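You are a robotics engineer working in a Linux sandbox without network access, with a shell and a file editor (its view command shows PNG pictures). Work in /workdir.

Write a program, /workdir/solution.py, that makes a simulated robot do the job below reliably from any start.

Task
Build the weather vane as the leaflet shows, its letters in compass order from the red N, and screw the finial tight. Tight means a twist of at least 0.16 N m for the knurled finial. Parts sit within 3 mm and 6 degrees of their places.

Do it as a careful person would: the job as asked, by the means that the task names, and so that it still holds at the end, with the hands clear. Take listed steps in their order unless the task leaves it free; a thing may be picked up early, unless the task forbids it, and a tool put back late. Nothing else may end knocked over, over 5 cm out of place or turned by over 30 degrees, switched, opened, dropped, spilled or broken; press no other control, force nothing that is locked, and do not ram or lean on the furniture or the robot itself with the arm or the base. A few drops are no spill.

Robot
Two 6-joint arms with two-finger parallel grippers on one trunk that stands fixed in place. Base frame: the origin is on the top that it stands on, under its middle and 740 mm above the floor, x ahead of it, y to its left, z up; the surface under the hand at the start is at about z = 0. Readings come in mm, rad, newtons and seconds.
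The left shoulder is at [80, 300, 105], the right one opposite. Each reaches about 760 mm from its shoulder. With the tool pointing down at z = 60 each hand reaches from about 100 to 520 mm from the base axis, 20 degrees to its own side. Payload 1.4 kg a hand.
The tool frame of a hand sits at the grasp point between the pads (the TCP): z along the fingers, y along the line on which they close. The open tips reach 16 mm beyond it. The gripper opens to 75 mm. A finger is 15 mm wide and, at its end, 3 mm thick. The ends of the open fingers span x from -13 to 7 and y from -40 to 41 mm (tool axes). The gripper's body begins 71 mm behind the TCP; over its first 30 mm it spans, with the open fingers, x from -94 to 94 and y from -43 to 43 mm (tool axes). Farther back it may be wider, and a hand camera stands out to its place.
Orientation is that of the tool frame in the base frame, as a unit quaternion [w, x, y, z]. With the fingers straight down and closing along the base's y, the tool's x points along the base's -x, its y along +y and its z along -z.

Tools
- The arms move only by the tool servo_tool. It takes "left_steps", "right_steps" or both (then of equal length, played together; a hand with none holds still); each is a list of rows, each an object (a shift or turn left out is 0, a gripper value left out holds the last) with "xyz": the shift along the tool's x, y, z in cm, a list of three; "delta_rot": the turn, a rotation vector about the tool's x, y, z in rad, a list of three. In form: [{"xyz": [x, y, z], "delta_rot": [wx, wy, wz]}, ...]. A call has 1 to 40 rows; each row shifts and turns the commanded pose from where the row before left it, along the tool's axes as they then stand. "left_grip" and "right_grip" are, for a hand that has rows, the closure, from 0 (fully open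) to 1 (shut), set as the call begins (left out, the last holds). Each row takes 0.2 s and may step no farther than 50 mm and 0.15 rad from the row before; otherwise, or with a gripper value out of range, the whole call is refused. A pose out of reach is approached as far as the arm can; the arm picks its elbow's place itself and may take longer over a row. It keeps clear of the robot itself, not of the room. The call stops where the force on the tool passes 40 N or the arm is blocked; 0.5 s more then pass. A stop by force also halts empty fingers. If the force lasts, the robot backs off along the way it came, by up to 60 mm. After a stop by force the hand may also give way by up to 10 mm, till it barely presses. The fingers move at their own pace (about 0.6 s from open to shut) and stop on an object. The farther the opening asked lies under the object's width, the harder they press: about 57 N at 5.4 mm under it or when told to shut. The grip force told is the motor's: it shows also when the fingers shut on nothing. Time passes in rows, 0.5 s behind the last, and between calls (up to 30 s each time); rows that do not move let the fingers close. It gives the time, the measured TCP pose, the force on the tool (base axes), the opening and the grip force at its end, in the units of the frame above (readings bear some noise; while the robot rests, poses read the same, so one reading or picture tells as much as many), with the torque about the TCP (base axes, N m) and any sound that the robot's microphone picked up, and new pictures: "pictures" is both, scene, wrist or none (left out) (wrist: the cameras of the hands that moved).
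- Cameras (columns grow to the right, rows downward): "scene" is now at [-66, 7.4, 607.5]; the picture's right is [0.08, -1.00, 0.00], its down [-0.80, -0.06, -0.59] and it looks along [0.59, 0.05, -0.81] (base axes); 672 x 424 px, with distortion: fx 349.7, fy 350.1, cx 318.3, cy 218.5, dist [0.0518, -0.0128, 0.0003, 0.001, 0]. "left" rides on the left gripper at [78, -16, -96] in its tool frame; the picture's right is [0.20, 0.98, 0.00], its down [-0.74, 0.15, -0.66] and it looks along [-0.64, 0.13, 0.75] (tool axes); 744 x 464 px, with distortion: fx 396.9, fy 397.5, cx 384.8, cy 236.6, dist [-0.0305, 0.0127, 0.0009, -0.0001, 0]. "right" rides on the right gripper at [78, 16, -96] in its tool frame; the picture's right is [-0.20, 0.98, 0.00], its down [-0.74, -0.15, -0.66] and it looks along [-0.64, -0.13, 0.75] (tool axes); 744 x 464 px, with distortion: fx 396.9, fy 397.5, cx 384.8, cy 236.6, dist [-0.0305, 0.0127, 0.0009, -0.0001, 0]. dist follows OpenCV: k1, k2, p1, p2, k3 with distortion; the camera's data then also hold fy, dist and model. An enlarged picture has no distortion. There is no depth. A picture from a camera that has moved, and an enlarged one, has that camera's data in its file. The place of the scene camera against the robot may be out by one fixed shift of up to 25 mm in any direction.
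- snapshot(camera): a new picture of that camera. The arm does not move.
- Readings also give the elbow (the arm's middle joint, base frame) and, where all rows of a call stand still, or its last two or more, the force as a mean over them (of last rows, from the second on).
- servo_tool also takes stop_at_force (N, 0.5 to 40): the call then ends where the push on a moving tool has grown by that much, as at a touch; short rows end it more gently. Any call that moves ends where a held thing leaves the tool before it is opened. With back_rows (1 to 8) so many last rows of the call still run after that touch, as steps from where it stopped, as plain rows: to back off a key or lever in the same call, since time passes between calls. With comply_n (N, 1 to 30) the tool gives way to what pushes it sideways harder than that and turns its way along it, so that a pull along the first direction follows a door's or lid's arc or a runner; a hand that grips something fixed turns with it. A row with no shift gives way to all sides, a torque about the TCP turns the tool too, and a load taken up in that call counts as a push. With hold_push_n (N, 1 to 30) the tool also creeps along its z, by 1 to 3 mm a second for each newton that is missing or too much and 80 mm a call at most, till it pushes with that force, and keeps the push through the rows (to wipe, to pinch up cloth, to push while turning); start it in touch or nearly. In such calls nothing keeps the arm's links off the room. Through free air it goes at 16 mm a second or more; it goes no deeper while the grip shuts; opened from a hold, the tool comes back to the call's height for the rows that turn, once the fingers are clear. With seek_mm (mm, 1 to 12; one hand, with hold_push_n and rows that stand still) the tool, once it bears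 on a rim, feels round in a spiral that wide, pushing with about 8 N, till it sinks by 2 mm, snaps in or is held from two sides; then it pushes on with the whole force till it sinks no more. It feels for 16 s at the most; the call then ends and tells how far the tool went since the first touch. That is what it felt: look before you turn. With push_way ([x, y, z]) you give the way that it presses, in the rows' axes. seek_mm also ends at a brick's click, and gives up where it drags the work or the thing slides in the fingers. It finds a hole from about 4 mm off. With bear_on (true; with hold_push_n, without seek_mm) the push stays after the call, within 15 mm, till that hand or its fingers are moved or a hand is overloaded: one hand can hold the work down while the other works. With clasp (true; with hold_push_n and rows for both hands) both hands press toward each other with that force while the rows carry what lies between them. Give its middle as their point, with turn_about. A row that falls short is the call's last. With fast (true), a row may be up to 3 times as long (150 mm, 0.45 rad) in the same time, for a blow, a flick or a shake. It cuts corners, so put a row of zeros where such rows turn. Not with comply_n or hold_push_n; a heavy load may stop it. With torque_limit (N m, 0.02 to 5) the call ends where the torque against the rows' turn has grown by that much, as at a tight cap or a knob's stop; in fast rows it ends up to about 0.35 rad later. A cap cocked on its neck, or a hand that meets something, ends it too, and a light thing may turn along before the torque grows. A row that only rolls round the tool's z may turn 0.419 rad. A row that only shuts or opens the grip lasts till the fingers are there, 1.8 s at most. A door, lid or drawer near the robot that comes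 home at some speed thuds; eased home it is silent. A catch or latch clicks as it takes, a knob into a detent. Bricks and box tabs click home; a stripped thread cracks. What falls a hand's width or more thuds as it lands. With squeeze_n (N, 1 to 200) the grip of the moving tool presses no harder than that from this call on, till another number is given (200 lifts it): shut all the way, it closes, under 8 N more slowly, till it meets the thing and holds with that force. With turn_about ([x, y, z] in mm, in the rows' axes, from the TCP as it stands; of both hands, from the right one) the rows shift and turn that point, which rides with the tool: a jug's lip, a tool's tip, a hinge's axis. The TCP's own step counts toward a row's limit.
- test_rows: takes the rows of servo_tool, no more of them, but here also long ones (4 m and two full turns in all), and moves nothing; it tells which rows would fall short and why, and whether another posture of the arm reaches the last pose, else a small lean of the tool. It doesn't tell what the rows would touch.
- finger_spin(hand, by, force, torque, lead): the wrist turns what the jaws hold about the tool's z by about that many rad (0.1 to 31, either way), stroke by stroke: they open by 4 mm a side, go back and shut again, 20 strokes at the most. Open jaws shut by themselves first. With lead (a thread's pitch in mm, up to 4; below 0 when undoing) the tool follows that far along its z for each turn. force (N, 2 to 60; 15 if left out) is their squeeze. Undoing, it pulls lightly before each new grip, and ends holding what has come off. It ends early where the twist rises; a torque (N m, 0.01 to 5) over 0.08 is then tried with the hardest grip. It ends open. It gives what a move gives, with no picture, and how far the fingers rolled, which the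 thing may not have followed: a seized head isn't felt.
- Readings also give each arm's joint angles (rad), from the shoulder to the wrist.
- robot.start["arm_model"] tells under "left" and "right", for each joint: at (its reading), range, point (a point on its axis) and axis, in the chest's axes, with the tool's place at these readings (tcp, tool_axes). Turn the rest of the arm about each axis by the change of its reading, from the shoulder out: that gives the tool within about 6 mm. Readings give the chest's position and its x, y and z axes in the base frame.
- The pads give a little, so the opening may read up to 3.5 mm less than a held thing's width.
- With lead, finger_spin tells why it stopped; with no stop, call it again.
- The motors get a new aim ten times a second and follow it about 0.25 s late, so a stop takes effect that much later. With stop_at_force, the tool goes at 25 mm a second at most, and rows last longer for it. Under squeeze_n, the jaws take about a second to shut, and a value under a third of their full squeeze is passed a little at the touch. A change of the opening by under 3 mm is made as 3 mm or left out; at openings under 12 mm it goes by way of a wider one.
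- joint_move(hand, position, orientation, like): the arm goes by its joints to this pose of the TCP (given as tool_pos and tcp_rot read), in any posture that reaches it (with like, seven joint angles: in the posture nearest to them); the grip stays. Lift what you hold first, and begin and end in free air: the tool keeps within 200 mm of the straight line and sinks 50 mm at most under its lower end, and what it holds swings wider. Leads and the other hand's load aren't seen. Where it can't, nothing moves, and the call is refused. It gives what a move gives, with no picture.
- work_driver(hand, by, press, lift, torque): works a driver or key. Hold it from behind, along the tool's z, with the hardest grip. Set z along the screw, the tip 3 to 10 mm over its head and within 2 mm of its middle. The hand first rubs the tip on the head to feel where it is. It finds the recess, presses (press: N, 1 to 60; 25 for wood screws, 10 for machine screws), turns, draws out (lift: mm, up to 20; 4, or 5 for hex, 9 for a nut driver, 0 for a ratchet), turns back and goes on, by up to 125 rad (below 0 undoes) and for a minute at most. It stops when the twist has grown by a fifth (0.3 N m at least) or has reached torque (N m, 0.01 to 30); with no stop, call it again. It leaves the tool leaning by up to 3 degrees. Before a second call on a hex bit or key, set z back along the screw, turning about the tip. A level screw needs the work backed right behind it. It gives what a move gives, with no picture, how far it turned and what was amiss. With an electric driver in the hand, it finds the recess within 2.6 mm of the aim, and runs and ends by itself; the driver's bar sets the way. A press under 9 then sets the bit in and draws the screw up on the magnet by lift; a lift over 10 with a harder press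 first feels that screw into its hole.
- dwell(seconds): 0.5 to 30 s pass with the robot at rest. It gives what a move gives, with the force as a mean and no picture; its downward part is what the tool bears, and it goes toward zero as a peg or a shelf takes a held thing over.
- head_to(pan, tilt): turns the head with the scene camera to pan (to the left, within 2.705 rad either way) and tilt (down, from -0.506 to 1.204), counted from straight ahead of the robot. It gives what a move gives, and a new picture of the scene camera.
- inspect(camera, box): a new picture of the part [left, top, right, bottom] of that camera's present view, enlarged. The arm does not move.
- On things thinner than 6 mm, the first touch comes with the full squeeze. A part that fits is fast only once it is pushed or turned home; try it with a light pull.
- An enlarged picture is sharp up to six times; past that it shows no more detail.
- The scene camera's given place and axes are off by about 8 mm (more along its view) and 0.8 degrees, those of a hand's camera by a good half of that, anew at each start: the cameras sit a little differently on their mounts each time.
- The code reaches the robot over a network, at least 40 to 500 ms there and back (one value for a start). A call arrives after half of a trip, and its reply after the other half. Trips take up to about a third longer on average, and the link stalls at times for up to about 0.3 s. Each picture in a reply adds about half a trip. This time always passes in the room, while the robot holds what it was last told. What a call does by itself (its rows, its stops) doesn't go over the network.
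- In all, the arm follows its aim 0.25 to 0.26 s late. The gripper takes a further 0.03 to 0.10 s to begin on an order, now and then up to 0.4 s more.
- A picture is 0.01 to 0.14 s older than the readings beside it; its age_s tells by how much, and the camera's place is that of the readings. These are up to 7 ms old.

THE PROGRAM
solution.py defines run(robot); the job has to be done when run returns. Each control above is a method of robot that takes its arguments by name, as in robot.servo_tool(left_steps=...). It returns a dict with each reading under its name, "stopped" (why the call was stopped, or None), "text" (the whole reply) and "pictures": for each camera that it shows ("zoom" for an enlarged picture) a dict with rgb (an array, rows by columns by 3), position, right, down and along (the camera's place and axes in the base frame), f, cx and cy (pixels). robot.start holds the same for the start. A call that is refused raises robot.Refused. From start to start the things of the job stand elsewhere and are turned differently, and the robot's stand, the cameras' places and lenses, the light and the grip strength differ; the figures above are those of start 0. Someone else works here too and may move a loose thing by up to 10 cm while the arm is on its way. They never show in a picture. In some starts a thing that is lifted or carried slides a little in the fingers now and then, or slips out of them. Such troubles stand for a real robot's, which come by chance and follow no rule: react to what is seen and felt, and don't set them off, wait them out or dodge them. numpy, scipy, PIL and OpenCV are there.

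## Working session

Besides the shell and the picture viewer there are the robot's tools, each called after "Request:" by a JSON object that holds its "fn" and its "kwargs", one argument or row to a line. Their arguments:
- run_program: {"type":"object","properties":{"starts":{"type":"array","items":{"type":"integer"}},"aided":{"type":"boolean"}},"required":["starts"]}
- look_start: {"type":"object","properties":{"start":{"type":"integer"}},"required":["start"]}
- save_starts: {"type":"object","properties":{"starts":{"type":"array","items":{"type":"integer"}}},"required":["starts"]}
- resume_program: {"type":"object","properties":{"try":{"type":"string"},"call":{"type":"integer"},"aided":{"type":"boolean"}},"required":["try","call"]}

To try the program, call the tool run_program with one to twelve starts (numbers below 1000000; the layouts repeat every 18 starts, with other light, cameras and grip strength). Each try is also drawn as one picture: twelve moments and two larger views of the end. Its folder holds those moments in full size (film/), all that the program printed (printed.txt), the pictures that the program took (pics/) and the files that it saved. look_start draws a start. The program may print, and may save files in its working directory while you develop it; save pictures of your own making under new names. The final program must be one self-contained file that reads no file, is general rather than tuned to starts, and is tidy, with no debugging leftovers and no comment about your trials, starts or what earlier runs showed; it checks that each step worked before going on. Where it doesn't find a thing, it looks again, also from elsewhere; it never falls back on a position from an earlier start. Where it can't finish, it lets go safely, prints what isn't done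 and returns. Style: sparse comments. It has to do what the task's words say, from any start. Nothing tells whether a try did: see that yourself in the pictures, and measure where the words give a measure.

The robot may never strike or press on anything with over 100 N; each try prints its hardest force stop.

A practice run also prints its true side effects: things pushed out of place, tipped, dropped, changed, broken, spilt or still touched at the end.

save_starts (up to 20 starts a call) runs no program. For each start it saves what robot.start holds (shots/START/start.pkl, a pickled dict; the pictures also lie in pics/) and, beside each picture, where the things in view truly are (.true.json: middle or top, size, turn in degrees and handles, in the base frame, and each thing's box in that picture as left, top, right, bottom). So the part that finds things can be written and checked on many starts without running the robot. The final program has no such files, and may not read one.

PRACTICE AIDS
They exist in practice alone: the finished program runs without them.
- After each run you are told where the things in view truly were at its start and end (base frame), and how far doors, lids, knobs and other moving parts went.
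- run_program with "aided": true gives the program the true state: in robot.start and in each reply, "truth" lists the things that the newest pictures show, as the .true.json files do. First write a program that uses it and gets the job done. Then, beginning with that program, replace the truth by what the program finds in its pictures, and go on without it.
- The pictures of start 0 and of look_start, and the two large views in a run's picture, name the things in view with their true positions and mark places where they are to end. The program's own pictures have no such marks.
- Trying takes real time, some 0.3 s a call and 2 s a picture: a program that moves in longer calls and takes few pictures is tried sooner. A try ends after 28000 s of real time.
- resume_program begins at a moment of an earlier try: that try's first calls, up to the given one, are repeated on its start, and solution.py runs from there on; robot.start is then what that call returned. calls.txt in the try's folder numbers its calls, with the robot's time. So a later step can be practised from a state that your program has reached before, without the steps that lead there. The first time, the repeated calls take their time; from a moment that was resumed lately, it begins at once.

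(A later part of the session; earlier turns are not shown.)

```bash
cd /workdir && cat src/h_bench.py src/i_plan.py
```

```text
# ---------------------------------------------------------------- what is known about the table

PARK = {hand: vec(1.75 * s, 0.1, 1.15, 1.35, 0, 0) for hand, s in SIDE.items()}
BASES = np.vstack([POLE[:2]] + [beads(BASE[hand] + (0, s * y, 0), BASE[hand] + (0, s * y, z), r)
                                for hand, s in SIDE.items() for y, z, r in ((-70, 1, 48), (0, 160, 62), (60, 260, 70))])
STANDING_KINDS = HUB3, HUB4, LONG_SLEEVE, BRASS_SLEEVE, LETTER_RACK, CUP_RACK
FAMILIES = [HUB4, LONG_SLEEVE, LONG_SLEEVE], [FISH], [FINIAL, BRASS_SLEEVE, *LETTERS[1:]], LETTERS[:1], [HUB3, CUP, CUP, CUP]
SHIFTING, PLANTED = (2, 2, 0.01, 0.01, 0.01, 0.01), (0.4, 0.4, 0.01, 0.01, 0.01, 0.01)
SEATED, PEGGED = (0.3, 0.3, 0.4, 1, 1, 4), (0.3, 0.3, 0.4, 1, 1, 2)
SOCKET, SAG = pose((SOCKET_R, 0, HUB_HEIGHT)), pose((0.2, 0, 0.4), ry(2.3 * DEG))


class Bench:
    def __init__(self, rig):
        self.rig, self.things, self.foot, self.wall, self.sight = rig, [], Thing(FOOT, pose()), 700.0, None

    def on(self, host):
        return sorted((t for t in self.things if t.parent is host), key=lambda t: t.T[2, 3])

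    def obstacles(self, arm, without=(), alone=False, extra=()):
        """What an arm has to keep clear of; alone takes the other arm to be out of the way."""
        other = self.rig.arms[OTHER[arm.hand]]
        big = [POLE, beads(BASE[other.hand], BASE[other.hand] + 130 * EZ, 25)] + [other.balls()] * (not alone)
        big += [beads(self.foot.T[:3, 3], apply(self.foot.T, MAST_TOP * EZ), 25)] * (not arm.fixes)
        return Obstacles(np.vstack([t.balls() for t in self.things if t not in without and not (t is arm.held and t.parent)] + list(extra)), np.vstack(big), self.wall)

    def swept(self, kinds):
        """Balls that cover wherever the mounted parts of some kinds may swing to."""
        parts = [t for t in self.things if t.kind in kinds and self.foot in t.chain()]
        rings = {(round(norm(ball[:2] - self.foot.T[:2, 3]) / 6) * 6, round(ball[2] / 6) * 6) for t in parts for ball in t.balls()}
        return [np.c_[ring(r, z, r // 2 + 3) + self.foot.T[:3, 3], np.full(r // 2 + 3, 6)] for r, z in rings]

    def table_view(self):
        rig = self.rig
        u = np.clip(rig.pixels('scene', np.array([(x, y, 0) for x in (50, 730) for y in (-560, 560)])), 0, rig.size('scene'))
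        low, high = u.min(0), u.max(0)
        half = rig.size('scene') / 2 * rig.lenses['scene']['f'] / 1100
        counts = np.ceil((high - low - 12) / (2 * half - 12)).astype(int)
        return stitch([rig.enlarge('scene', vec(x, y), half) for x, y in zip(*grid(*map(np.linspace, low + half, high - half, counts)))])

    def missing(self, kinds):
        kinds = list(kinds)
        for thing in self.things:
            if thing.kind in kinds:
                kinds.remove(thing.kind)
        return kinds

    def hunt(self, sight, hidden):
        for leaning, least in ((False, 0.66), (True, 0.45)):
            for kinds in FAMILIES:
                self.things += sight.hunt(self.missing(kinds), self.things, hidden, leaning, least)

    def find_foot(self, sight):
        view, foot = sight.view, self.foot
        for seed in sight.seeds(sight.colours['green'] & (sight.table > 0) & ~sight.mask(self.leaflet_balls()), 30, 1):
            foot.T = pose(view.on_level(seed, 12) * (1, 1, 0))
            Fit([sight.silhouettes('green')], [foot], search=25, reaches=WIDE_REACHES, loose={foot: (30, 30, 20, 1.2, 1.2, 1)})
            foot.quality = Fit([view], [foot], reaches=(2.5, 1.5, 1), loose={foot: (9, 9, 9, 1.2, 1.2, 1)}).support()

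    def leaflet_balls(self):
        return np.vstack([BASES] + [t.balls() for t in self.things if t.kind is LEAFLET])

    def survey(self):
        whole = self.rig.enlarge('scene', vec(0, 0), self.rig.size('scene'))
        view = self.table_view()
        keep_survey(whole, view)  #dbg
        self.interpret(whole, view)

    def interpret(self, whole, view):
        """Finds everything on the table, and corrects the scene camera by it."""
        self.things = [self.foot]
        self.find_foot(Sight(view, 760))
        calibrate_scene(view, [self.foot], 45)
        self.wall = find_wall(whole)
        self.sight = Sight(view, self.wall)
        self.things.append(find_leaflet(whole, self.wall))
        self.things += find_racks(self.sight, self.things, BASES, LETTERS)
        self.hunt(self.sight, BASES)
        flat = [t for t in self.things if t is self.foot or t.kind in STANDING_KINDS and t.T[2, 2] > 0.999 and t.quality > 0.55]
        pixels = {t: view.project(t.middle()) for t in self.things if t not in flat}
        calibrate_scene(view, flat, 4)
        for thing, u in pixels.items():
            thing.T = shifted(thing.T, view.on_level(u, thing.middle()[2]) - thing.middle())
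        for thing in flat:
            thing.T = pose(thing.T[:3, 3] * (1, 1, 0), rz(heading(thing.T[:3, 0])))
        for thing in self.things:
            thing.checked = thing in flat or thing.kind in LETTERS
        show('survey', [view], self.things)  #dbg

    def review(self):
        """Checks what is known against new pictures, forgets what has gone, and hunts for what is missing."""
        view, foot = self.table_view(), self.foot
        self.sight = sight = Sight(view, self.wall)
        if sight.fill(foot, self.things[1:]) < 0.8 or Fit([view], [foot], reaches=(2, 1.2), others=self.things, loose={foot: SHIFTING}).support() < 0.5:
            self.find_foot(sight)
            foot.T = pose(view.on_level(view.project(foot.T[:3, 3]), 0))
            Fit([view], [foot], reaches=(3, 2, 1.2), others=self.things, loose={foot: SHIFTING})
        close = self.rig.look('scene', apply(foot.T, np.vstack([ring(110, z, 8) for z in (80, 260)])), 10)
        for part in self.on(foot):
            if part.kind in (HUB3, HUB4, FISH):
                self.find_turn(part, [close], PI)
        for thing in [t for t in self.things[2:] if t.parent is None or isinstance(t.parent, Thing) and not t.checked]:
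            others = [t for t in self.things if t is not thing and norm(t.middle() - thing.middle()) < 400]
            fit = Fit([close if thing.parent else view], [thing], 4, (2.5, 1.8, 1.2), 200, others=others, loose={thing: (2, 2, 0.5, 1, 1, 2)})
            shown = fit.seen() > 0.35 * fit.outlines[0].whole
            note('review', thing.kind.name, fit.support(), shown, sight.fill(thing, others))  #dbg
            faults = (fit.support() < 0.42) + (sight.fill(thing, others) < 0.25)
            if shown and faults > (thing.parent is not None):
                self.things.remove(thing)
            elif thing.parent:
                thing.checked = True
            elif shown:
                thing.disturbed = False
            fit.undo()
        if sum(t.kind.colour == 'wood' for t in self.things) < 2:
            self.things = [t for t in self.things if t.kind.colour != 'wood']
            self.things += find_racks(sight, self.things, BASES, self.missing(LETTERS))
        for rack in [t for t in self.things if t.kind is LETTER_RACK]:
            self.things += letters_in(sight, rack.T, self.missing(LETTERS))
        self.hunt(sight, BASES)
        show('review', [view], self.things)  #dbg

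    def reseat(self):
        """Puts what is on the vane at its seat; a hub that is loaded on one side tips that way."""
        for part, seat in zip(self.on(self.foot), SEATS[:-1]):
            R, load = rz(heading(part.T[:3, 0])), np.zeros(3)
            for rider in self.on(part):
                at = heading(rider.T[:3, 3])
                rider.T = pose(R=rz(at - wrap(at, part.kind.period))) @ SOCKET @ SAG
                load += R @ rider.T[:3, 0]
            part.T = pose(seat * EZ, rot(1.5 * DEG * np.cross(EZ, load) / max(1.0, norm(load))) @ R)

    def mounted(self, part, riders=False):
        """A part of the vane with what bears it, and how far a fit may move each of them."""
        self.reseat()
        bodies = part.chain()
        bodies += [t for hub in bodies[-2:-1] for t in self.on(hub) if riders and t is not part]
        return bodies, {body: (PLANTED, SEATED, PEGGED)[len(body.chain()) - 1] for body in bodies}

    def find_turn(self, part, views, span):
        """Finds how a part, with what it carries, is turned on the mast; the views may be a little off."""
        self.reseat()
        start, bodies = part.T, [part] + self.on(part)
        fixed = [t for t in self.things if self.foot in t.chain() and t not in bodies]
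        angles = np.arange(-span, span + 0.01, 0.04)
        scores = np.zeros(len(angles))
        for view in views:
            mm = norm(part.middle() - view.frame.world()[:3, 3]) / view.f
            scale, reach = max(1, round(0.9 / mm)), 2 if view.frame is self.rig.scene else 6
            red = np.log(view.smooth[..., 0] + 8) - np.log(view.smooth[..., 1] + 8) > 0.8
            round_parts = [Outline(view, t, fixed + bodies, 90) for t in fixed if t is self.foot or t.kind in ROUND]
            frame = sum(o.scores(scale, reach) for o in round_parts)
            for k, angle in enumerate(angles):
                part.T = start @ pose(R=rz(angle))
                outlines = [Outline(view, body, fixed + bodies, 90, body is part) for body in bodies]
                total = frame + sum(o.scores(scale, reach) for o in outlines)
                scores[k] += total.max() - frame.max() - 0.16 * sum(o.weight.sum() for o in outlines)
                for o in [o for o in outlines if o.body.kind.colour == 'red']:
                    u = np.clip(view.project(o.body.balls()[:, :3]), 0, view.size - 1).astype(int)
                    scores[k] += 0.3 * o.weight.sum() * red[u[:, 1], u[:, 0]].mean()
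            part.T = start
        best = angles[np.argmax(scores - 0.04 * np.ptp(scores) * abs(angles))]
        part.T = start @ pose(R=rz(best))
        note('turn', part.kind.name, best / DEG, max(scores), np.median(scores))  #dbg


# ---------------------------------------------------------------- choosing grasps

PLAY, LEAD_PLAY, BACK, LIFT, HOVER, FIRST_STROKE = 5.5, 7.5, 36.0, 40.0, 25.0, 75 * DEG
TABLE = Frame(pose())


class Grasps:
    """Tool poses on a part, from families (pinched point, closing axes, width, depth in the fingers, step, cost)."""

    def __init__(self, kind, families, symmetries=(np.eye(4),)):
        poses, widths, costs = [], [], []
        P = kind.solid.P[::len(kind.solid.P) // 350 + 1]
        for point, axes, width, depth, step, cost in families:
            frames = np.array([np.c_[np.cross(y, z), y, z] for y in axes for z in [unit(np.cross(y, EX + 1e-6 * EZ))]])
            R = (frames[:, None, None] @ ry(np.arange(0, 360, step) * DEG)[:, None] @ rz(vec(0, PI))).reshape(-1, 3, 3)
            T = pose(point - R @ vec(-2, 0, depth), R)
            local = apply(inv(T), P)
            gaps = [hand_gaps(local, width + 2.4)[0] + 2] + [g for back in (0, 12, 25) for g in hand_gaps(local + (0, 0, back), width + 2 * PLAY)]
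            T = T[np.min(gaps, (0, 2)) > 2]
            poses.append(T)
            widths += [width] * len(T)
            costs += [cost] * len(T)
        self.T, self.width, self.cost, self.symmetries = np.concatenate(poses), np.array(widths), np.array(costs), np.array(symmetries)


def turns(n):
    return pose(R=rz(np.arange(n) * 2 * PI / n))


GRASPS = {}


def grasps_of(kind):
    if kind not in GRASPS:
        round_rod = [rx(a) @ EY for a in np.arange(0, 180, 10) * DEG]
        if kind in (LONG_SLEEVE, BRASS_SLEEVE):
            h = kind.solid.points[:, 2].max()
            grasps = Grasps(kind, [((0, 0, h - 6), [EY], 18, 9, 3, 0), ((0, 0, h - 16), [EY], 18, 9, 6, 1)],
                            [*turns(24), *(turns(24) @ pose((0, 0, h), rx(PI)))])
        elif kind in (HUB3, HUB4):
            families = [((23, 0, 14), [EY], 14.6, 10, 3, 0)] + [((0, 0, 14), [EY], 57.2, 10, 5, 1)] * (kind is HUB4)
            grasps = Grasps(kind, families, turns(round(2 * PI / kind.period)))
        elif kind is FINIAL:
            grasps = Grasps(kind, [((0, 0, 11.5), [EY], 28, 9, 5, 0)], turns(24))
        elif kind is FISH:
            grasps = Grasps(kind, [((0, 0, 15), [EY], 20, 9, 5, 0)] + [((x, 0, 13), round_rod, 6, 10, 15, x / 10) for x in (26, 45)])
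        else:
            places = (16, 21.5, 27) if kind is CUP else (20, 30, 39)
            grasps = Grasps(kind, [((x, 0, 7), round_rod, 6, depth, 15, cost) for x in places for depth, cost in ((10.5, 0), (12.8, 1.5))] + [((0, 0, 9), [EY], 12.5, 11, 10, 0)])
            grasps.cost = grasps.cost + 3 * abs(grasps.T[:, 2, 1]) * (kind is not CUP)
        GRASPS[kind] = grasps
    return GRASPS[kind]


def reach_cost(arm, poses, least=0.09):
    """For each candidate (last axis of a stack of poses), what it costs to come near the joints' limits."""
    Q = ik(arm.hand, np.asarray(poses))
    margin = arm.margin(Q).min(0)
    return np.where(margin > least, 60 * np.maximum(0, 0.35 - margin) ** 2 + arm.shyness(np.asarray(poses)).max(0), np.inf)


def room_cost(arm, poses, opening, obstacles):
    """For each candidate, what it costs to come near other things."""
    gap = np.full(len(opening), FAR)
    for T in poses:
        live = gap > 0.5
        gap[live] = np.minimum(gap[live], obstacles.of_arm(arm.hand, ik(arm.hand, T[live]), opening[live]))
    return np.where(gap > 0.5, 12 * np.exp(-gap / 3.5) + 2 * np.exp(-gap / 15), np.inf)


def sight_cost(arm, poses, opening, mouths, eye):
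    """For each site and grasp, what it costs that the hand hides the site from an eye."""
    P = mouths[:, None] + unit(eye - mouths)[:, None] * np.arange(12, 230, 18)[:, None]
    local = (P[:, None] - poses[..., None, :3, 3]) @ poses[..., :3, :3]
    return 2.0 * np.clip(1 - np.min(hand_gaps(local, opening[:, None], SIDE[arm.hand]), (0, 3)) / 10, 0, 1)


def cheapest(bound, rest):
    """Index and cost of the best candidate, given a cheap share of the cost and a function for the rest."""
    order, best = np.argsort(bound, axis=None), (None, np.inf)
    for k in range(0, np.isfinite(bound).sum(), 60):
        chunk = order[k:k + 60]
        if bound.flat[chunk[0]] + 0.2 + k / 250 >= best[1]:
            break
        cost = bound.flat[chunk] + rest(*np.unravel_index(chunk, bound.shape))
        if cost.min() < best[1]:
            best = np.unravel_index(chunk[cost.argmin()], bound.shape), cost.min()
    return best


class Site:
    """Where a part goes: its seat on a host, how far above that it begins to engage, and how it gets there."""

    def __init__(self, host, seat, entry, way):
        self.host, self.seat, self.entry, self.way = host, seat, entry, way

    def goal(self, height=0.0):
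        return self.host.world() @ shifted(self.seat, height * EZ)

    def mouth(self):
        return self.goal(self.entry * (self.way != 'peg'))[:3, 3]


class Plan:
    def __init__(self, cost=np.inf, **details):
        self.cost, self.turn = cost, 0.0
        self.__dict__.update(details)


def cheaper(plans):
    return min(plans, key=lambda plan: plan.cost, default=Plan())


def pick_options(bench, part, without=()):
    """For each arm, the grasps that can take a part from where it is, with their costs and best symmetries."""
    grasps, options = grasps_of(part.kind), []
    tool = (part.world() @ grasps.symmetries)[:, None] @ grasps.T
    for arm in bench.rig.arms.values():
        cost = np.where(tool[..., 2, 2] < 0.2, grasps.cost, np.inf)
        live = np.isfinite(cost)
        cost[live] += reach_cost(arm, [tool[live], backed(tool[live], BACK), shifted(tool[live], LIFT * EZ)])
        live = np.isfinite(cost)
        poses = [tool[live], backed(tool[live], BACK / 2), backed(tool[live], BACK), shifted(tool[live], LIFT * EZ)]
        opening = np.broadcast_to(grasps.width, cost.shape)[live] + 2 * PLAY
        cost[live] += room_cost(arm, poses, opening, bench.obstacles(arm, [part, *without], alone=True))
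        live = np.isfinite(cost.min(0))
        if live.any():
            options.append((arm, grasps.T[live], grasps.width[live], cost.min(0)[live], grasps.symmetries[cost.argmin(0)[live]]))
    return options


def release_heights(arm, tool, opening, site, obstacles):
    """How far above its seat each grasp has to let go of a part that slides down the mast, and what the way costs."""
    heights, costs = np.full(len(tool), np.inf), np.full(len(tool), np.inf)
    live = np.ones(len(tool), bool)
    worst = np.zeros(len(tool))
    for height in [site.entry + HOVER, *np.linspace(site.entry - 12, 0, int(site.entry / 14) + 1)]:
        T = shifted(tool[live], height * EZ)
        poses = [T, backed(T, BACK)] if height < site.entry else [T]
        worst[live] = np.maximum(worst[live], room_cost(arm, poses, opening[live], obstacles) + reach_cost(arm, poses))
        cost = worst + 0.04 * height + 0.0008 * height ** 2 + (np.inf if height > site.entry else 0)
        heights, costs = np.where(cost < costs, height, heights), np.minimum(cost, costs)
        live &= np.isfinite(worst)
    return heights, costs


def plan_transfer(bench, part, options, sites, without=()):
    """The best of some ways to hold a part, at the best of some sites."""
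    site, goals, plans = sites[0], np.array([s.goal() for s in sites]), []
    for arm, grasps, widths, costs, symmetries in options:
        obstacles = bench.obstacles(arm, [part, *without], alone=True)
        tool = goals[:, None] @ grasps
        poses = [shifted(tool, (site.entry + HOVER) * EZ)]
        if site.way == 'screw':
            poses += [(goals @ pose(site.entry * EZ, rz(-a)))[:, None] @ grasps for a in np.linspace(0, FIRST_STROKE, 4)]
        elif site.way != 'slide':
            poses += [tool, backed(tool, BACK / 2), backed(tool, BACK)]
        bound = costs + reach_cost(arm, poses)
        if site.way != 'lay':
            bound += sight_cost(arm, shifted(tool, site.entry * EZ), widths, np.array([s.mouth() for s in sites]), bench.rig.scene.world()[:3, 3])
        heights = np.zeros(bound.shape)

        def rest(s, g):
            if site.way != 'slide':
                return room_cost(arm, [T[s, g] for T in poses], widths[g] + 2 * PLAY, obstacles)
            heights[s, g], cost = release_heights(arm, tool[s, g], widths[g] + 2 * PLAY, site, obstacles)
            return cost

        best, cost = cheapest(bound, rest)
        if best:
            s, g = best
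            plans.append(Plan(cost, arm=arm, part=part, symmetry=symmetries[g], grasp=grasps[g], width=widths[g], site=sites[s], height=heights[s, g]))
    return cheaper(plans)


def plan_with_turn(bench, part, options, sites):
    """The best transfer into a socket if its hub is first turned."""
    hub, turns_tried = sites[0].host, np.arange(-12, 12) * PI / 12
    start, plans = hub.T, []
    for turn in turns_tried:
        hub.T = start @ pose(R=rz(turn))
        plans.append(plan_transfer(bench, part, options, sites))
    hub.T = start
    costs = np.array([plan.cost for plan in plans])
    for plan, turn, *near in zip(plans, turns_tried, np.roll(costs, 1), np.roll(costs, -1)):
        plan.cost, plan.turn = np.mean(np.minimum(near + [plan.cost], plan.cost + 12)) + 2 + 1.2 * abs(turn), turn
    return cheaper(plans)


def plan_sweep(bench, hub, turn):
    """A loose hold on something that stands out from a hub, with which a hand can lead it round by turn."""
    riders, plans = bench.on(hub), []
    swings = hub.world() @ pose(R=rz(np.linspace(0, turn, int(abs(turn) / 0.3) + 2))) @ inv(hub.world())
    for arm in bench.rig.arms.values():
        fixed = bench.obstacles(arm, riders + [hub], alone=True)
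        for part in riders + [hub]:
            grasps, moving = grasps_of(part.kind), bench.obstacles(arm, [part], alone=True)
            G = (grasps.symmetries[:, None] @ grasps.T).reshape(-1, 4, 4)
            widths = np.tile(grasps.width, len(grasps.symmetries))
            tool = part.world() @ G
            lever = np.linalg.norm((tool[:, :3, 3] - hub.world()[:3, 3])[:, :2], axis=1)
            first = [tool, backed(tool, BACK / 2), backed(tool, BACK)]
            later = [S @ tool for S in swings[1:]] + [swings[-1] @ first[-1]]
            bound = np.where((abs(tool[:, 2, 1]) < 0.5) & (tool[:, 2, 2] < 0) & (widths < 15), 120 / (lever + 1) + 4 * abs(tool[:, 2, 1]), np.inf)
            live = np.isfinite(bound)
            bound[live] += reach_cost(arm, [T[live] for T in first + later])
            best, cost = cheapest(bound, lambda g: room_cost(arm, [T[g] for T in first], widths[g] + 2 * LEAD_PLAY, moving)
                                  + room_cost(arm, [T[g] for T in later], widths[g] + 2 * LEAD_PLAY, fixed))
            if best:
                plans.append(Plan(cost, arm=arm, part=part, symmetry=np.eye(4), grasp=G[best], width=widths[best], turn=turn))
    return cheaper(plans)


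def plan_put_down(bench, part, options, onward, seed):
    """The best way to lay a part on a free spot of the table, counting what the function onward says the next step costs."""
    rng, kind, plans = np.random.default_rng(seed), part.kind, []
    spots = rng.uniform((170, -380, 0), (480, 380, 0), (400, 3))
    poses = np.array([resting(kind, rz(rng.uniform(0, 2 * PI)) @ kind.rests[rng.integers(len(kind.rests))], spot) for spot in spots])
    room = bench.obstacles(bench.rig.arms['left'], [part]).of_load(kind.balls, poses)
    poses = poses[(room > 28) & (np.linalg.norm(spots - bench.foot.T[:3, 3], axis=1) > 120 + kind.solid.radius / 2)]
    state = part.T, part.parent
    for T in poses[:90] if options else []:
        plan = plan_transfer(bench, part, options, [Site(TABLE, T, 10.0, 'lay')])
        if plan.cost < cheaper(plans).cost:
            part.T, part.parent = T, None
            plan.cost += onward()
            part.T, part.parent = state
            plans += [plan] * int(np.isfinite(plan.cost))
        if len(plans) > 7:
            break
    return cheaper(plans)


def plan_strokes(bench, finial):
    """The arm, grasp and range of angles that turn the finial farthest at a time, clear of the fish however it swings."""
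    grasps, step, plans = grasps_of(FINIAL), 6 * DEG, []
    tool = (bench.foot.world() @ pose((0, 0, SEATS[-1] + 2)) @ turns(60))[:, None] @ grasps.T
    for arm in bench.rig.arms.values():
        obstacles = bench.obstacles(arm, [finial], alone=True, extra=bench.swept([FISH, CUP]))
        cost = np.where(tool[..., 2, 2] < 0, reach_cost(arm, [tool, shifted(tool, 10 * EZ)]), np.inf)
        live = cost < 2.5
        cost[live] += room_cost(arm, [tool[live]], np.full(live.sum(), 28 + 2 * PLAY), obstacles) / 2
        cost[~live] = np.inf
        for count in range(6, 31):
            worst = np.max([np.roll(cost, -k, 0) for k in range(count + 1)], 0)
            k, g = np.unravel_index(worst.argmin(), worst.shape)
            plans.append(Plan(worst[k, g] + 12 / (count * step), arm=arm, part=finial, symmetry=np.eye(4), grasp=grasps.T[g],
                              width=grasps.width[g], height=0.0, start=(k + count) * step, turn=count * step))
    return cheaper(plans)
```

```bash
cd /workdir && cat src/e_fit.py src/f_rig.py
```

```text
# ---------------------------------------------------------------- fitting solids to pictures

class Frame:
    """A pose relative to a parent. With sigma (mm, then degrees; the parent's axes) a fit may move it."""

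    def __init__(self, T, parent=None, sigma=None, solid=None):
        self.T, self.parent, self.solid = T, parent, solid
        self.expect(T, sigma)

    def expect(self, T, sigma):
        self.mean = T
        self.sigma = None if sigma is None else np.r_[sigma[:3], np.radians(sigma[3:])]

    def chain(self):
        return [self] + (self.parent.chain() if self.parent else [])

    def world(self):
        return self.parent.world() @ self.T if self.parent else self.T


class View:
    """An undistorted picture, the frame of its camera, and the things that may block its sight."""

    def __init__(self, rgb, f, centre, frame, blockers=(), inner=0.5):
        self.rgb, self.f, self.centre, self.frame = rgb, f, np.asarray(centre, float), frame
        self.blockers, self.inner = list(blockers), inner
        self.size = vec(rgb.shape[1], rgb.shape[0])
        self.smooth = cv2.GaussianBlur(rgb.astype(np.float32), (0, 0), 0.8)
        fine = np.linalg.norm(np.diff(self.smooth[::4], axis=1), axis=2)
        self.floor = max(1.2, 2.5 * float(np.median(fine)))
        self.maps = {}

    def pixels(self, C):
        return C[..., :2] / np.maximum(C[..., 2:], 1.0) * self.f + self.centre

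    def project(self, P):
        return self.pixels(apply(inv(self.frame.world()), P))

    def ray(self, u):
        T = self.frame.world()
        return T[:3, 3], unit(np.insert((np.asarray(u) - self.centre) / self.f, 2, 1.0, -1)) @ T[:3, :3].T

    def on_level(self, u, z):
        o, d = self.ray(u)
        return o + d * (z - o[2]) / d[..., 2:]

    def inside(self, u, border=3):
        return ((u >= border) & (u < self.size - border)).all(-1)

    def edge_maps(self, scale):
        """Edge strength in eight directions, shrunk by scale and spread by a pixel."""
        if scale not in self.maps:
            small = cv2.resize(self.smooth, None, fx=1 / scale, fy=1 / scale, interpolation=cv2.INTER_AREA)
            gx, gy = cv2.Sobel(small, cv2.CV_32F, 1, 0) / 8, cv2.Sobel(small, cv2.CV_32F, 0, 1) / 8
            xx, xy, yy = (gx * gx).sum(2), (gx * gy).sum(2), (gy * gy).sum(2)
            g = np.sqrt(xx + yy)
            angle = 0.5 * np.arctan2(2 * xy, xx - yy)
            ridge = np.clip(g / (cv2.GaussianBlur(g, (0, 0), 2.0) + 0.5 * self.floor) - 0.7, 0, 1)
            strength = ridge * g / (g + 1.5 * self.floor)
            maps = [cv2.GaussianBlur(cv2.dilate(strength * np.cos(angle - k * PI / 8) ** 8, np.ones((2, 2))),
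                                     (0, 0), 0.7) for k in range(8)]
            self.maps[scale] = np.stack(maps).astype(np.float32)
        return self.maps[scale]


class Outline:
    """The edge points of one body that one view can see."""

    def __init__(self, view, body, others=(), most=500, self_hiding=True):
        solid, W, cam = body.solid, body.world(), view.frame.world()
        M = inv(cam) @ W
        eye = inv(M)[:3, 3]
        i, rim = solid.edges_from(eye)
        C = apply(M, solid.P[i])
        u = view.pixels(C)
        t = view.pixels(C + solid.tangent[i] @ M[:3, :3].T * 0.1) - u
        span = np.linalg.norm(t, axis=1) * np.maximum(C[:, 2], 1.0) / view.f * 10
        k = np.nonzero(view.inside(u) & (C[:, 2] > 20) & (span > 0.3))[0]
        share = max(1.0, len(k) / most)
        k = k[(np.arange(int(len(k) / share)) * share).astype(int)]
        self.whole = float((solid.length[i[k]] * span[k]).sum()) * share
        if self_hiding and len(k):
            k = k[~solid.hides(eye, solid.P[i[k]], solid.owner[i[k]])]
        for other, grow in [(b, 0.2) for b in others if b is not body] + view.blockers:
            if len(k) and other is not body:
                O = inv(other.world())
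                k = k[~other.solid.hides(apply(O, cam[:3, 3]), apply(O @ W, solid.P[i[k]]), grow=grow)]
        self.view, self.body = view, body
        self.P, self.u, self.rim = solid.P[i[k]], u[k], rim[k]
        t = t[k] / np.linalg.norm(t[k], axis=1)[:, None]
        self.normal = np.c_[-t[:, 1], t[:, 0]]
        outward = view.pixels(C[k] + (solid.na + solid.nb)[i[k]] @ M[:3, :3].T * 0.1) - self.u
        self.normal[(outward * self.normal).sum(1) < 0] *= -1
        self.mm = C[k, 2] / view.f
        self.weight = solid.length[i[k]] * span[k] * share * np.where(self.rim, 1.0, view.inner)
        self.shift = np.zeros(2)

    def scores(self, scale, reach):
        """How well the outline lies on edges, for every shift of up to reach cells either way."""
        maps = self.view.edge_maps(scale)
        _, h, w = maps.shape
        k = np.round(np.arctan2(self.normal[:, 1], self.normal[:, 0]) / (PI / 8)).astype(int) % 8
        c = np.round((self.u + 0.5) / scale).astype(int)
        d = np.arange(-reach, reach + 1)
        x, y = np.clip(c[:, :1] + d, 0, w - 1), np.clip(c[:, 1:] + d, 0, h - 1)
        found = maps.ravel()[((k * h)[:, None] + y)[:, :, None] * w + x[:, None, :]]
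        return np.tensordot(self.weight.astype(np.float32), found, 1)

    def match(self, reach_mm):
        """Finds for each point the likeliest edge along its normal."""
        view, n = self.view, self.normal
        if not len(n):
            self.target, self.found = np.zeros(0), np.zeros(0)
            return
        reach = max(2.0, reach_mm / float(np.median(self.mm)))
        s = np.arange(-math.ceil(reach) - 2, math.ceil(reach) + 3, dtype=np.float32)
        t = np.c_[n[:, 1], -n[:, 0]]
        line = (self.u + self.shift)[:, None] + n[:, None] * s[:, None]

        def colours(side):
            grid = (line + t[:, None] * side).astype(np.float32)
            return cv2.remap(view.smooth, grid[..., 0], grid[..., 1], cv2.INTER_LINEAR, borderMode=cv2.BORDER_REPLICATE)

        a, b, c = colours(-1.5), colours(0.0), colours(1.5)
        mean = (a + b + c) / 3
        g = np.linalg.norm(mean[:, 2:] - mean[:, :-2], axis=2) / 2
        across = np.linalg.norm(a - c, axis=2)[:, 2:-2] / 3
        lo, mid, hi = g[:, :-2], g[:, 1:-1], g[:, 2:]
        peak = (mid >= lo) & (mid > hi) & (mid > view.floor) & (across < 0.55 * mid + 0.3 * view.floor)
        worth = peak * mid / (mid + 4 * view.floor) * np.exp(-(s[2:-2] / reach) ** 2)
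        r, j = np.arange(len(n)), worth.argmax(1)
        lo, mid, hi = lo[r, j], mid[r, j], hi[r, j]
        fine = np.clip(0.5 * (lo - hi) / np.minimum(lo - 2 * mid + hi, -1e-6), -0.5, 0.5)
        self.target = ((self.u + self.shift) * n).sum(1) + s[2:-2][j] + fine
        self.found = peak[r, j] * mid / (mid + 1.5 * view.floor)

    def misses(self):
        """Distances (mm) from the matched edges, with the points and their gradients in the world."""
        cam = self.view.frame.world()
        X = apply(self.body.world(), self.P)
        C = apply(inv(cam), X)
        r = ((self.view.pixels(C) * self.normal).sum(1) - self.target) * self.mm
        g = np.c_[self.normal, -(self.normal * C[:, :2]).sum(1) / C[:, 2]]
        return r, X, g @ cam[:3, :3].T

    def support(self):
        """The share of the outline that lies on an edge."""
        if not len(self.P):
            return 0.0
        r = self.misses()[0]
        good = (self.found > 0) * np.exp(-(r / (0.3 + 0.9 * self.mm)) ** 4)
        return float((good * self.weight).sum() / self.weight.sum())


class Fit:
    """Moves the free frames till the edges of the bodies lie on the edges in the views."""

    def __init__(self, views, bodies, search=0.0, reaches=(2.5, 1.8, 1.2, 0.8, 0.6), most=500, pairs=None, others=(), loose=None):
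        self.before = {frame: frame.T for frame in loose or {}}
        for frame in self.before:
            frame.expect(frame.T, loose[frame])
        self.pairs = pairs or [(v, b) for v in views for b in bodies]
        frames = [f for v, b in self.pairs for f in v.frame.chain() + b.chain() if f.sigma is not None]
        self.frames = list(dict.fromkeys(frames))
        for k, reach in enumerate(reaches):
            self.outlines = [Outline(v, b, list(bodies) + list(others), most) for v, b in self.pairs]
            if k == 0 and search:
                self.find_shifts(search)
            for o in self.outlines:
                o.match(reach)
            if k == 0 and search:
                self.step(None)
            for _ in range(3):
                self.step(reach)
        for frame in self.before:
            frame.expect(frame.T, None)

    def undo(self):
        for frame, T in self.before.items():
            frame.T = T

    def find_shifts(self, search):
        """Bodies that can only move together against a camera are looked for together."""
        groups = {}
        for o in self.outlines:
            if len(o.P) > 5:
                apart = set(o.view.frame.chain()) ^ set(o.body.chain())
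                loose = frozenset(f for f in apart if f.sigma is not None and f.sigma[:3].max() > 1.5)
                if loose:
                    groups.setdefault((o.view, loose), []).append(o)
        for group in groups.values():
            mm = float(np.median(np.concatenate([o.mm for o in group])))
            scale = int(np.clip(round(max(0.55, search / 25) / mm), 1, 6))
            reach = max(2, int(search / mm / scale))
            d = np.arange(-reach, reach + 1)
            total = sum(o.scores(scale, reach) for o in group) * (1 - 0.12 * (d ** 2 + d[:, None] ** 2) / reach ** 2)
            y, x = np.unravel_index(total.argmax(), total.shape)
            for o in group:
                o.shift = vec(d[x], d[y]) * scale

    def step(self, reach):
        n = 6 * len(self.frames)
        H, b = np.zeros((n, n)), np.zeros(n)
        worlds = [f.world() for f in self.frames]
        for o in self.outlines:
            if not len(o.P):
                continue
            r, X, g = o.misses()
            w = o.weight * o.found / 12.0 / (0.1 ** 2 + (0.35 * o.mm) ** 2)
            if reach:
                w = w / (1 + (r / (0.25 * reach + 0.4 * o.mm)) ** 2) ** 2
            J = np.zeros((len(r), n))
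            for k, (f, W) in enumerate(zip(self.frames, worlds)):
                sign = (f in o.body.chain()) - (f in o.view.frame.chain())
                if sign:
                    J[:, 6 * k:6 * k + 3] = sign * g @ W[:3, :3]
                    J[:, 6 * k + 3:6 * k + 6] = sign * np.cross(X - W[:3, 3], g) @ W[:3, :3]
            H += J.T @ (J * w[:, None])
            b += J.T @ (w * r)
        for k, f in enumerate(self.frames):
            A = np.kron(np.eye(2), f.T[:3, :3]) / f.sigma[:, None]
            H[6 * k:6 * k + 6, 6 * k:6 * k + 6] += A.T @ A
            b[6 * k:6 * k + 6] += A.T @ (offset(f.mean, f.T) / f.sigma)
        self.H = H
        if n:
            d = -np.linalg.solve(H, b)
            for k, f in enumerate(self.frames):
                f.T = f.T @ pose(d[6 * k:6 * k + 3], rot(d[6 * k + 3:6 * k + 6]))

    def support(self, body=None, view=None):
        chosen = [o for o in self.outlines if body in (None, o.body) and view in (None, o.view)]
        total = sum(o.weight.sum() for o in chosen)
        return sum(o.support() * o.weight.sum() for o in chosen) / total if total else 0.0

    def seen(self, body=None, view=None):
        """Length (mm) of outline in sight."""
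        return sum(o.weight.sum() for o in self.outlines if body in (None, o.body) and view in (None, o.view))

    def doubt(self, body, point, against=None):
        """Covariance of where a point of a body lies, in the world or against another frame."""
        X = apply(body.world(), point)
        J = np.zeros((3, len(self.H)))
        for k, f in enumerate(self.frames):
            sign = (f in body.chain()) - (against is not None and f in against.chain())
            W = f.world()
            J[:, 6 * k:6 * k + 3] = sign * W[:3, :3]
            J[:, 6 * k + 3:6 * k + 6] = sign * np.cross(W[:3, :3].T, X - W[:3, 3]).T
        return J @ np.linalg.solve(self.H, J.T)


# ---------------------------------------------------------------- driving the robot

class Trouble(Exception):
    """A step did not work out."""


class Stopped(Trouble):
    """A move ended early."""


STILL = [{'xyz': [0, 0, 0]}]
FRICTION = vec(9, 20, 22, 23, 15, 13) / 1000
SIDE_STEP = vec(10, 12, 14, 20, 20, 20) / 1000
OPEN = 75.0
LINKS = [Solid([lathe([(r, -r), (r, length + r * 0.8)], 10)], step=200) for r, length in ((50, UPPER), (50, FORE), (42, WRIST), (45, 55))]


def camera_pose(picture):
    U, _, V = np.linalg.svd(np.c_[picture['right'], picture['down'], picture['along']])
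    return pose(picture['position'], U @ V)


def frame_along(a, b):
    z = unit(b - a)
    x = unit(np.cross(z, (0.3, 0.5, 0.81)))
    return pose(a, np.c_[x, np.cross(z, x), z])


class Arm:
    """One arm. Postures given to it are true ones; it allows for its own reading error and for joint friction."""

    def __init__(self, rig, hand):
        self.rig, self.hand = rig, hand
        self.frame = Frame(pose())
        self.fingers = [Frame(pose(), self.frame, solid=FINGERS[s]) for s in (1, -1)]
        self.body = Frame(pose(), self.frame, solid=BODIES[hand])
        self.links = [Frame(pose(), solid=s) for s in LINKS]
        self.fixes, self.bias = [], np.zeros(6)
        self.mishaps, self.held, self.width, self.fumbles = [], None, 0.0, 0
        self.lag, self.way = {1: FRICTION.copy(), -1: -FRICTION}, np.zeros(6)
        self.update()
        self.order = self.read.copy()
        self.mount = Frame(inv(fk(hand, self.read)) @ camera_pose(rig.robot.start['pictures'][hand]), self.frame)

    def update(self):
        reply, hand, s = self.rig.reply, self.hand, SIDE[self.hand]
        a = reply[hand + '_joint angles']
        T = fk(hand, vec(-s * a[0], a[1], a[3], a[4], -s * (a[5] - PI / 2), -s * a[6]))
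        self.read = ik(hand, pose(reply[hand + '_tool_pos'], T[:3, :3]))
        self.opening = float(reply[hand + '_gripper_width'])
        self.q = self.read + self.error(self.read)
        shoulder, elbow, wrist, H, self.frame.T = arm_points(hand, self.q)
        self.frame.expect(self.frame.T, None)
        for finger, side in zip(self.fingers, (1, -1)):
            finger.T = pose((0, side * self.opening / 2, 0))
        joints = [shoulder, elbow, wrist, H[:3, 3], apply(H, (-55, 0, 0))]
        for link, a, b in zip(self.links, joints, joints[1:]):
            link.T = frame_along(a, b)

    def error(self, q):
        """True minus read joint angles: a bias, and what it left over at the nearest postures where the truth was seen."""
        if not self.fixes:
            return np.zeros_like(q)
        at, true = map(np.array, zip(*self.fixes))
        w = 1 / (((q[..., None, :] - at) ** 2).sum(-1) + 1e-3) ** 2
        rest = w @ offset(fk(self.hand, at + self.bias), true) / (w.sum(-1, keepdims=True) + 1)
        T = fk(self.hand, q + self.bias)
        return ik(self.hand, pose(T[..., :3, 3] + rest[..., :3], Rot.from_rotvec(rest[..., 3:]).as_matrix() @ T[..., :3, :3])) - q

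    def learn(self):
        """Takes the fitted pose of the hand as the true one."""
        self.fixes = [fix for fix in self.fixes if norm(fix[0] - self.read) > 0.3] + [(self.read, self.frame.T)]
        trust = vec(8, 8, 8, 0.012, 0.012, 0.012)
        A = np.vstack([(offset(fk(self.hand, q), fk(self.hand, q + 1e-4 * np.eye(6))) / 1e-4 / trust).T for q, _ in self.fixes])
        misses = np.concatenate([offset(fk(self.hand, q), T) / trust for q, T in self.fixes])
        self.bias = np.linalg.solve(A.T @ A + np.eye(6) / (2 * DEG) ** 2, A.T @ misses)
        self.update()

    def margin(self, Q):
        return joint_margin(Q - self.bias)

    def orders(self, path, speed):
        """Joint orders, one a row, that lead through the true postures of path."""
        path = np.array(path)
        path = np.vstack([self.read, path - self.error(path - self.error(path))])
        dense = np.vstack([path[:1]] + [joint_line(a, b, 3.0)[1:] for a, b in zip(path, path[1:])])
        T = fk(self.hand, dense)
        steps = np.maximum(np.linalg.norm(np.diff(T[:, :3, 3], axis=0), axis=1), 230 * np.linalg.norm(np.diff(dense, axis=0), axis=1))
        along = np.r_[0, np.cumsum(steps + 1e-6)]
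        n = int(along[-1] / (0.2 * speed) * 1.2) + 2
        pace = np.minimum(np.minimum(np.arange(1, n + 1) / 2, np.arange(n, 0, -1) / 3.5), 1)
        at = np.r_[0, np.cumsum(pace)] / pace.sum() * along[-1]
        Q = np.array([np.interp(at, along, column) for column in dense.T]).T
        out, mark = [], Q[0]
        for k in range(1, n + 1):
            ahead = Q[min(n, k + 1)] - mark
            moving = abs(ahead) > 0.003
            self.way = np.where(moving, np.sign(ahead), self.way)
            mark = np.where(moving, Q[k], mark)
            out.append(Q[k] + np.where(self.way > 0, self.lag[1], np.where(self.way < 0, self.lag[-1], 0)))
        return out, Q

    def rows(self, orders):
        """Rows that take the commanded pose through joint orders, within the limits of a row."""
        rows = []
        for q in orders:
            T = fk(self.hand, np.linspace(self.order, q, 2))
            while np.max([np.divide(apart(A, B), (48, 0.145)) for A, B in zip(T, T[1:])]) > 1:
                T = fk(self.hand, np.linspace(self.order, q, len(T) + 1))
            rows += [{'xyz': (d[:3, 3] / 10).tolist(), 'delta_rot': rotvec(d[:3, :3]).tolist()} for d in inv(T[:-1]) @ T[1:]]
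            self.order = q
        return rows

    def send(self, rows, **options):
        why = None
        for k in range(0, len(rows), 40):
            try:
                why = why or self.rig.call('servo_tool', **{self.hand + '_steps': rows[k:k + 40]}, **options)['stopped']
            except self.rig.robot.Refused as refusal:
                why = str(refusal)
        if why or abs(self.order - self.read).max() > 0.17:
            note('STOP', why, self.order, self.read, self.rig.reply[self.hand + '_wrist_torque'])  #dbg
            if 'torque_limit' in options:
                self.rig.call('servo_tool', **{self.hand + '_steps': STILL}, **self.jaws(self.width + 2 * PLAY))
            self.order, self.way = self.read.copy(), np.zeros(6)
            self.sync()
            raise Stopped(f'the {self.hand} arm did not get where it was sent: {why}')

    def follow(self, path, speed=160.0, learn=0.0, **options):
        """With learn, so much of how far the joints then trail their orders is taken for friction from now on."""
        self.rig.aim = self, path[-1]
        orders, Q = self.orders(path, speed)
        self.send(self.rows(orders), **options)
        sure = abs(Q - Q[-1]).max(0) > 0.006
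        note('move', self.hand, (self.read - Q[-1]) * 1000, (self.order - self.read) * 1000, self.way, fk(self.hand, self.read)[:3, 3] - fk(self.hand, Q[-1])[:3, 3])  #dbg
        for way, lag in self.lag.items():
            lag += learn * np.clip(self.order - self.read - lag, -0.015, 0.015) * (sure & (self.way == way))

    def line(self, *poses):
        """Postures along straight lines from where the hand is through poses."""
        poses = (self.frame.T,) + poses
        steps = [between(A, B, int(max(np.divide(apart(A, B), (8, 0.04)))) + 1)[1:] for A, B in zip(poses, poses[1:])]
        return ik(self.hand, np.concatenate(steps))

    def come(self, T, way_in, speed=45.0):
        """Arrives at T along the vector way_in, after a side step that gives each joint's friction a known sense."""
        path = ik(self.hand, between(shifted(T, -way_in), T, 4))
        moves = path[-1] - path[0]
        sense = np.where(abs(moves) > 0.003, np.sign(moves), vec(1, 1, 1, -1, 1, 1))
        self.follow([path[0] - sense * np.maximum(0, SIDE_STEP - abs(moves)), *path], speed, learn=1.0)

    def go_on(self, T):
        """Carries the last move on to T, with the joints' friction as it stands."""
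        self.send(self.rows(self.order + np.linspace(0, 1, 4)[1:, None] * (ik(self.hand, T) - self.q)))

    def sync(self):
        """Makes the commanded pose a known one."""
        T = fk(self.hand, self.order)
        x, y, z, w = Rot.from_matrix(T[:3, :3]).as_quat().tolist()
        try:
            self.rig.call('joint_move', hand=self.hand, position=T[:3, 3].tolist(), orientation=[w, x, y, z],
                          like=[float(a) for a in self.rig.reply[self.hand + '_joint angles']])
        except self.rig.robot.Refused:
            note('sync refused')  #dbg
            pass

    def take(self, part, T, width):
        part.T, part.parent, self.held, self.width, self.fumbles = T, self.frame, part, width, 0

    def shyness(self, T):
        """A cost for tool poses like those at which something has gone wrong."""
        cost = np.zeros(T.shape[:-2])
        for M in self.mishaps:
            cost += 4 * np.exp(-((T[..., :3, :3] - M[:3, :3]) ** 2).sum((-1, -2)) / 0.3 - ((T[..., :3, 3] - M[:3, 3]) ** 2).sum(-1) / 70 ** 2)
        return cost

    def load(self):
        return None if self.held is None else np.c_[apply(self.held.T, self.held.kind.balls[:, :3]), self.held.kind.balls[:, 3]]

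    def balls(self, Q=None):
        centres, radii = arm_balls(self.hand, self.q[None] if Q is None else Q)
        return np.c_[centres.reshape(-1, 3), np.tile(radii, len(centres))]

    def jaws(self, opening, squeeze=200.0):
        return {} if opening is None else {self.hand + '_grip': float(np.clip(1 - opening / OPEN, 0, 1)), 'squeeze_n': squeeze}

    def grip(self, opening, squeeze=200.0):
        self.send(STILL * (1 if opening else 3), **self.jaws(opening, squeeze))


class Rig:
    """The robot's arms and cameras."""

    def __init__(self, robot):
        self.robot, self.reply = robot, robot.start
        self.arms = {hand: Arm(self, hand) for hand in SIDE}
        self.aim = self.arms['left'], self.arms['left'].q
        self.lenses = {name: dict(robot.start['pictures'][name]) for name in ('scene', 'left', 'right')}
        self.head = Frame(camera_pose(self.lenses['scene']))
        self.scene = Frame(pose(), self.head)

    def call(self, tool, **arguments):
        reply = getattr(self.robot, tool)(**arguments)
        if 'left_tool_pos' in reply:
            self.reply = reply
            for arm in self.arms.values():
                arm.update()
        return reply

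    def turn_head(self, pan, tilt):
        self.head.T = camera_pose(self.call('head_to', pan=pan, tilt=tilt)['pictures']['scene'])

    def frame_of(self, camera):
        return self.scene if camera == 'scene' else self.arms[camera].mount

    def pixels(self, camera, P):
        """Where points of the world fall in a camera's plain picture."""
        lens, C = self.lenses[camera], apply(inv(self.frame_of(camera).world()), P)
        x = C[..., :2] / np.maximum(C[..., 2:], 10.0)
        r2 = np.minimum((x * x).sum(-1, keepdims=True), 2.0)
        return x * (1 + lens['dist'][0] * r2 + lens['dist'][1] * r2 ** 2) * lens['f'] + (lens['cx'], lens['cy'])

    def size(self, camera):
        return vec(*self.lenses[camera]['rgb'].shape[1::-1])

    def enlarge(self, camera, middle, half):
        """The view of a box about a pixel, at least half pixels wide and high to either side."""
        size = self.size(camera)
        half = size * np.clip((half / size).max(), 1 / 12, 0.5)
        middle = np.clip(middle, half, size - half)
        picture = self.call('inspect', camera=camera, box=[int(round(x)) for x in (*(middle - half), *(middle + half))])['pictures']['zoom']
        blockers = []
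        for hand, arm in self.arms.items():
            blockers += [(f, 1.0) for f in arm.fingers] if hand == camera else [(f, 2.0) for f in arm.fingers + [arm.body] + arm.links]
        return View(picture['rgb'], picture['f'], (picture['cx'], picture['cy']), self.frame_of(camera), blockers)

    def look(self, camera, P, spare):
        """The view that just takes in points, with some mm to spare."""
        u = np.clip(self.pixels(camera, P), 0, self.size(camera))
        distance = np.linalg.norm(P - self.frame_of(camera).world()[:3, 3], axis=1).min()
        return self.enlarge(camera, (u.min(0) + u.max(0)) / 2, np.ptp(u, axis=0) / 2 + spare / distance * self.lenses[camera]['f'])
```

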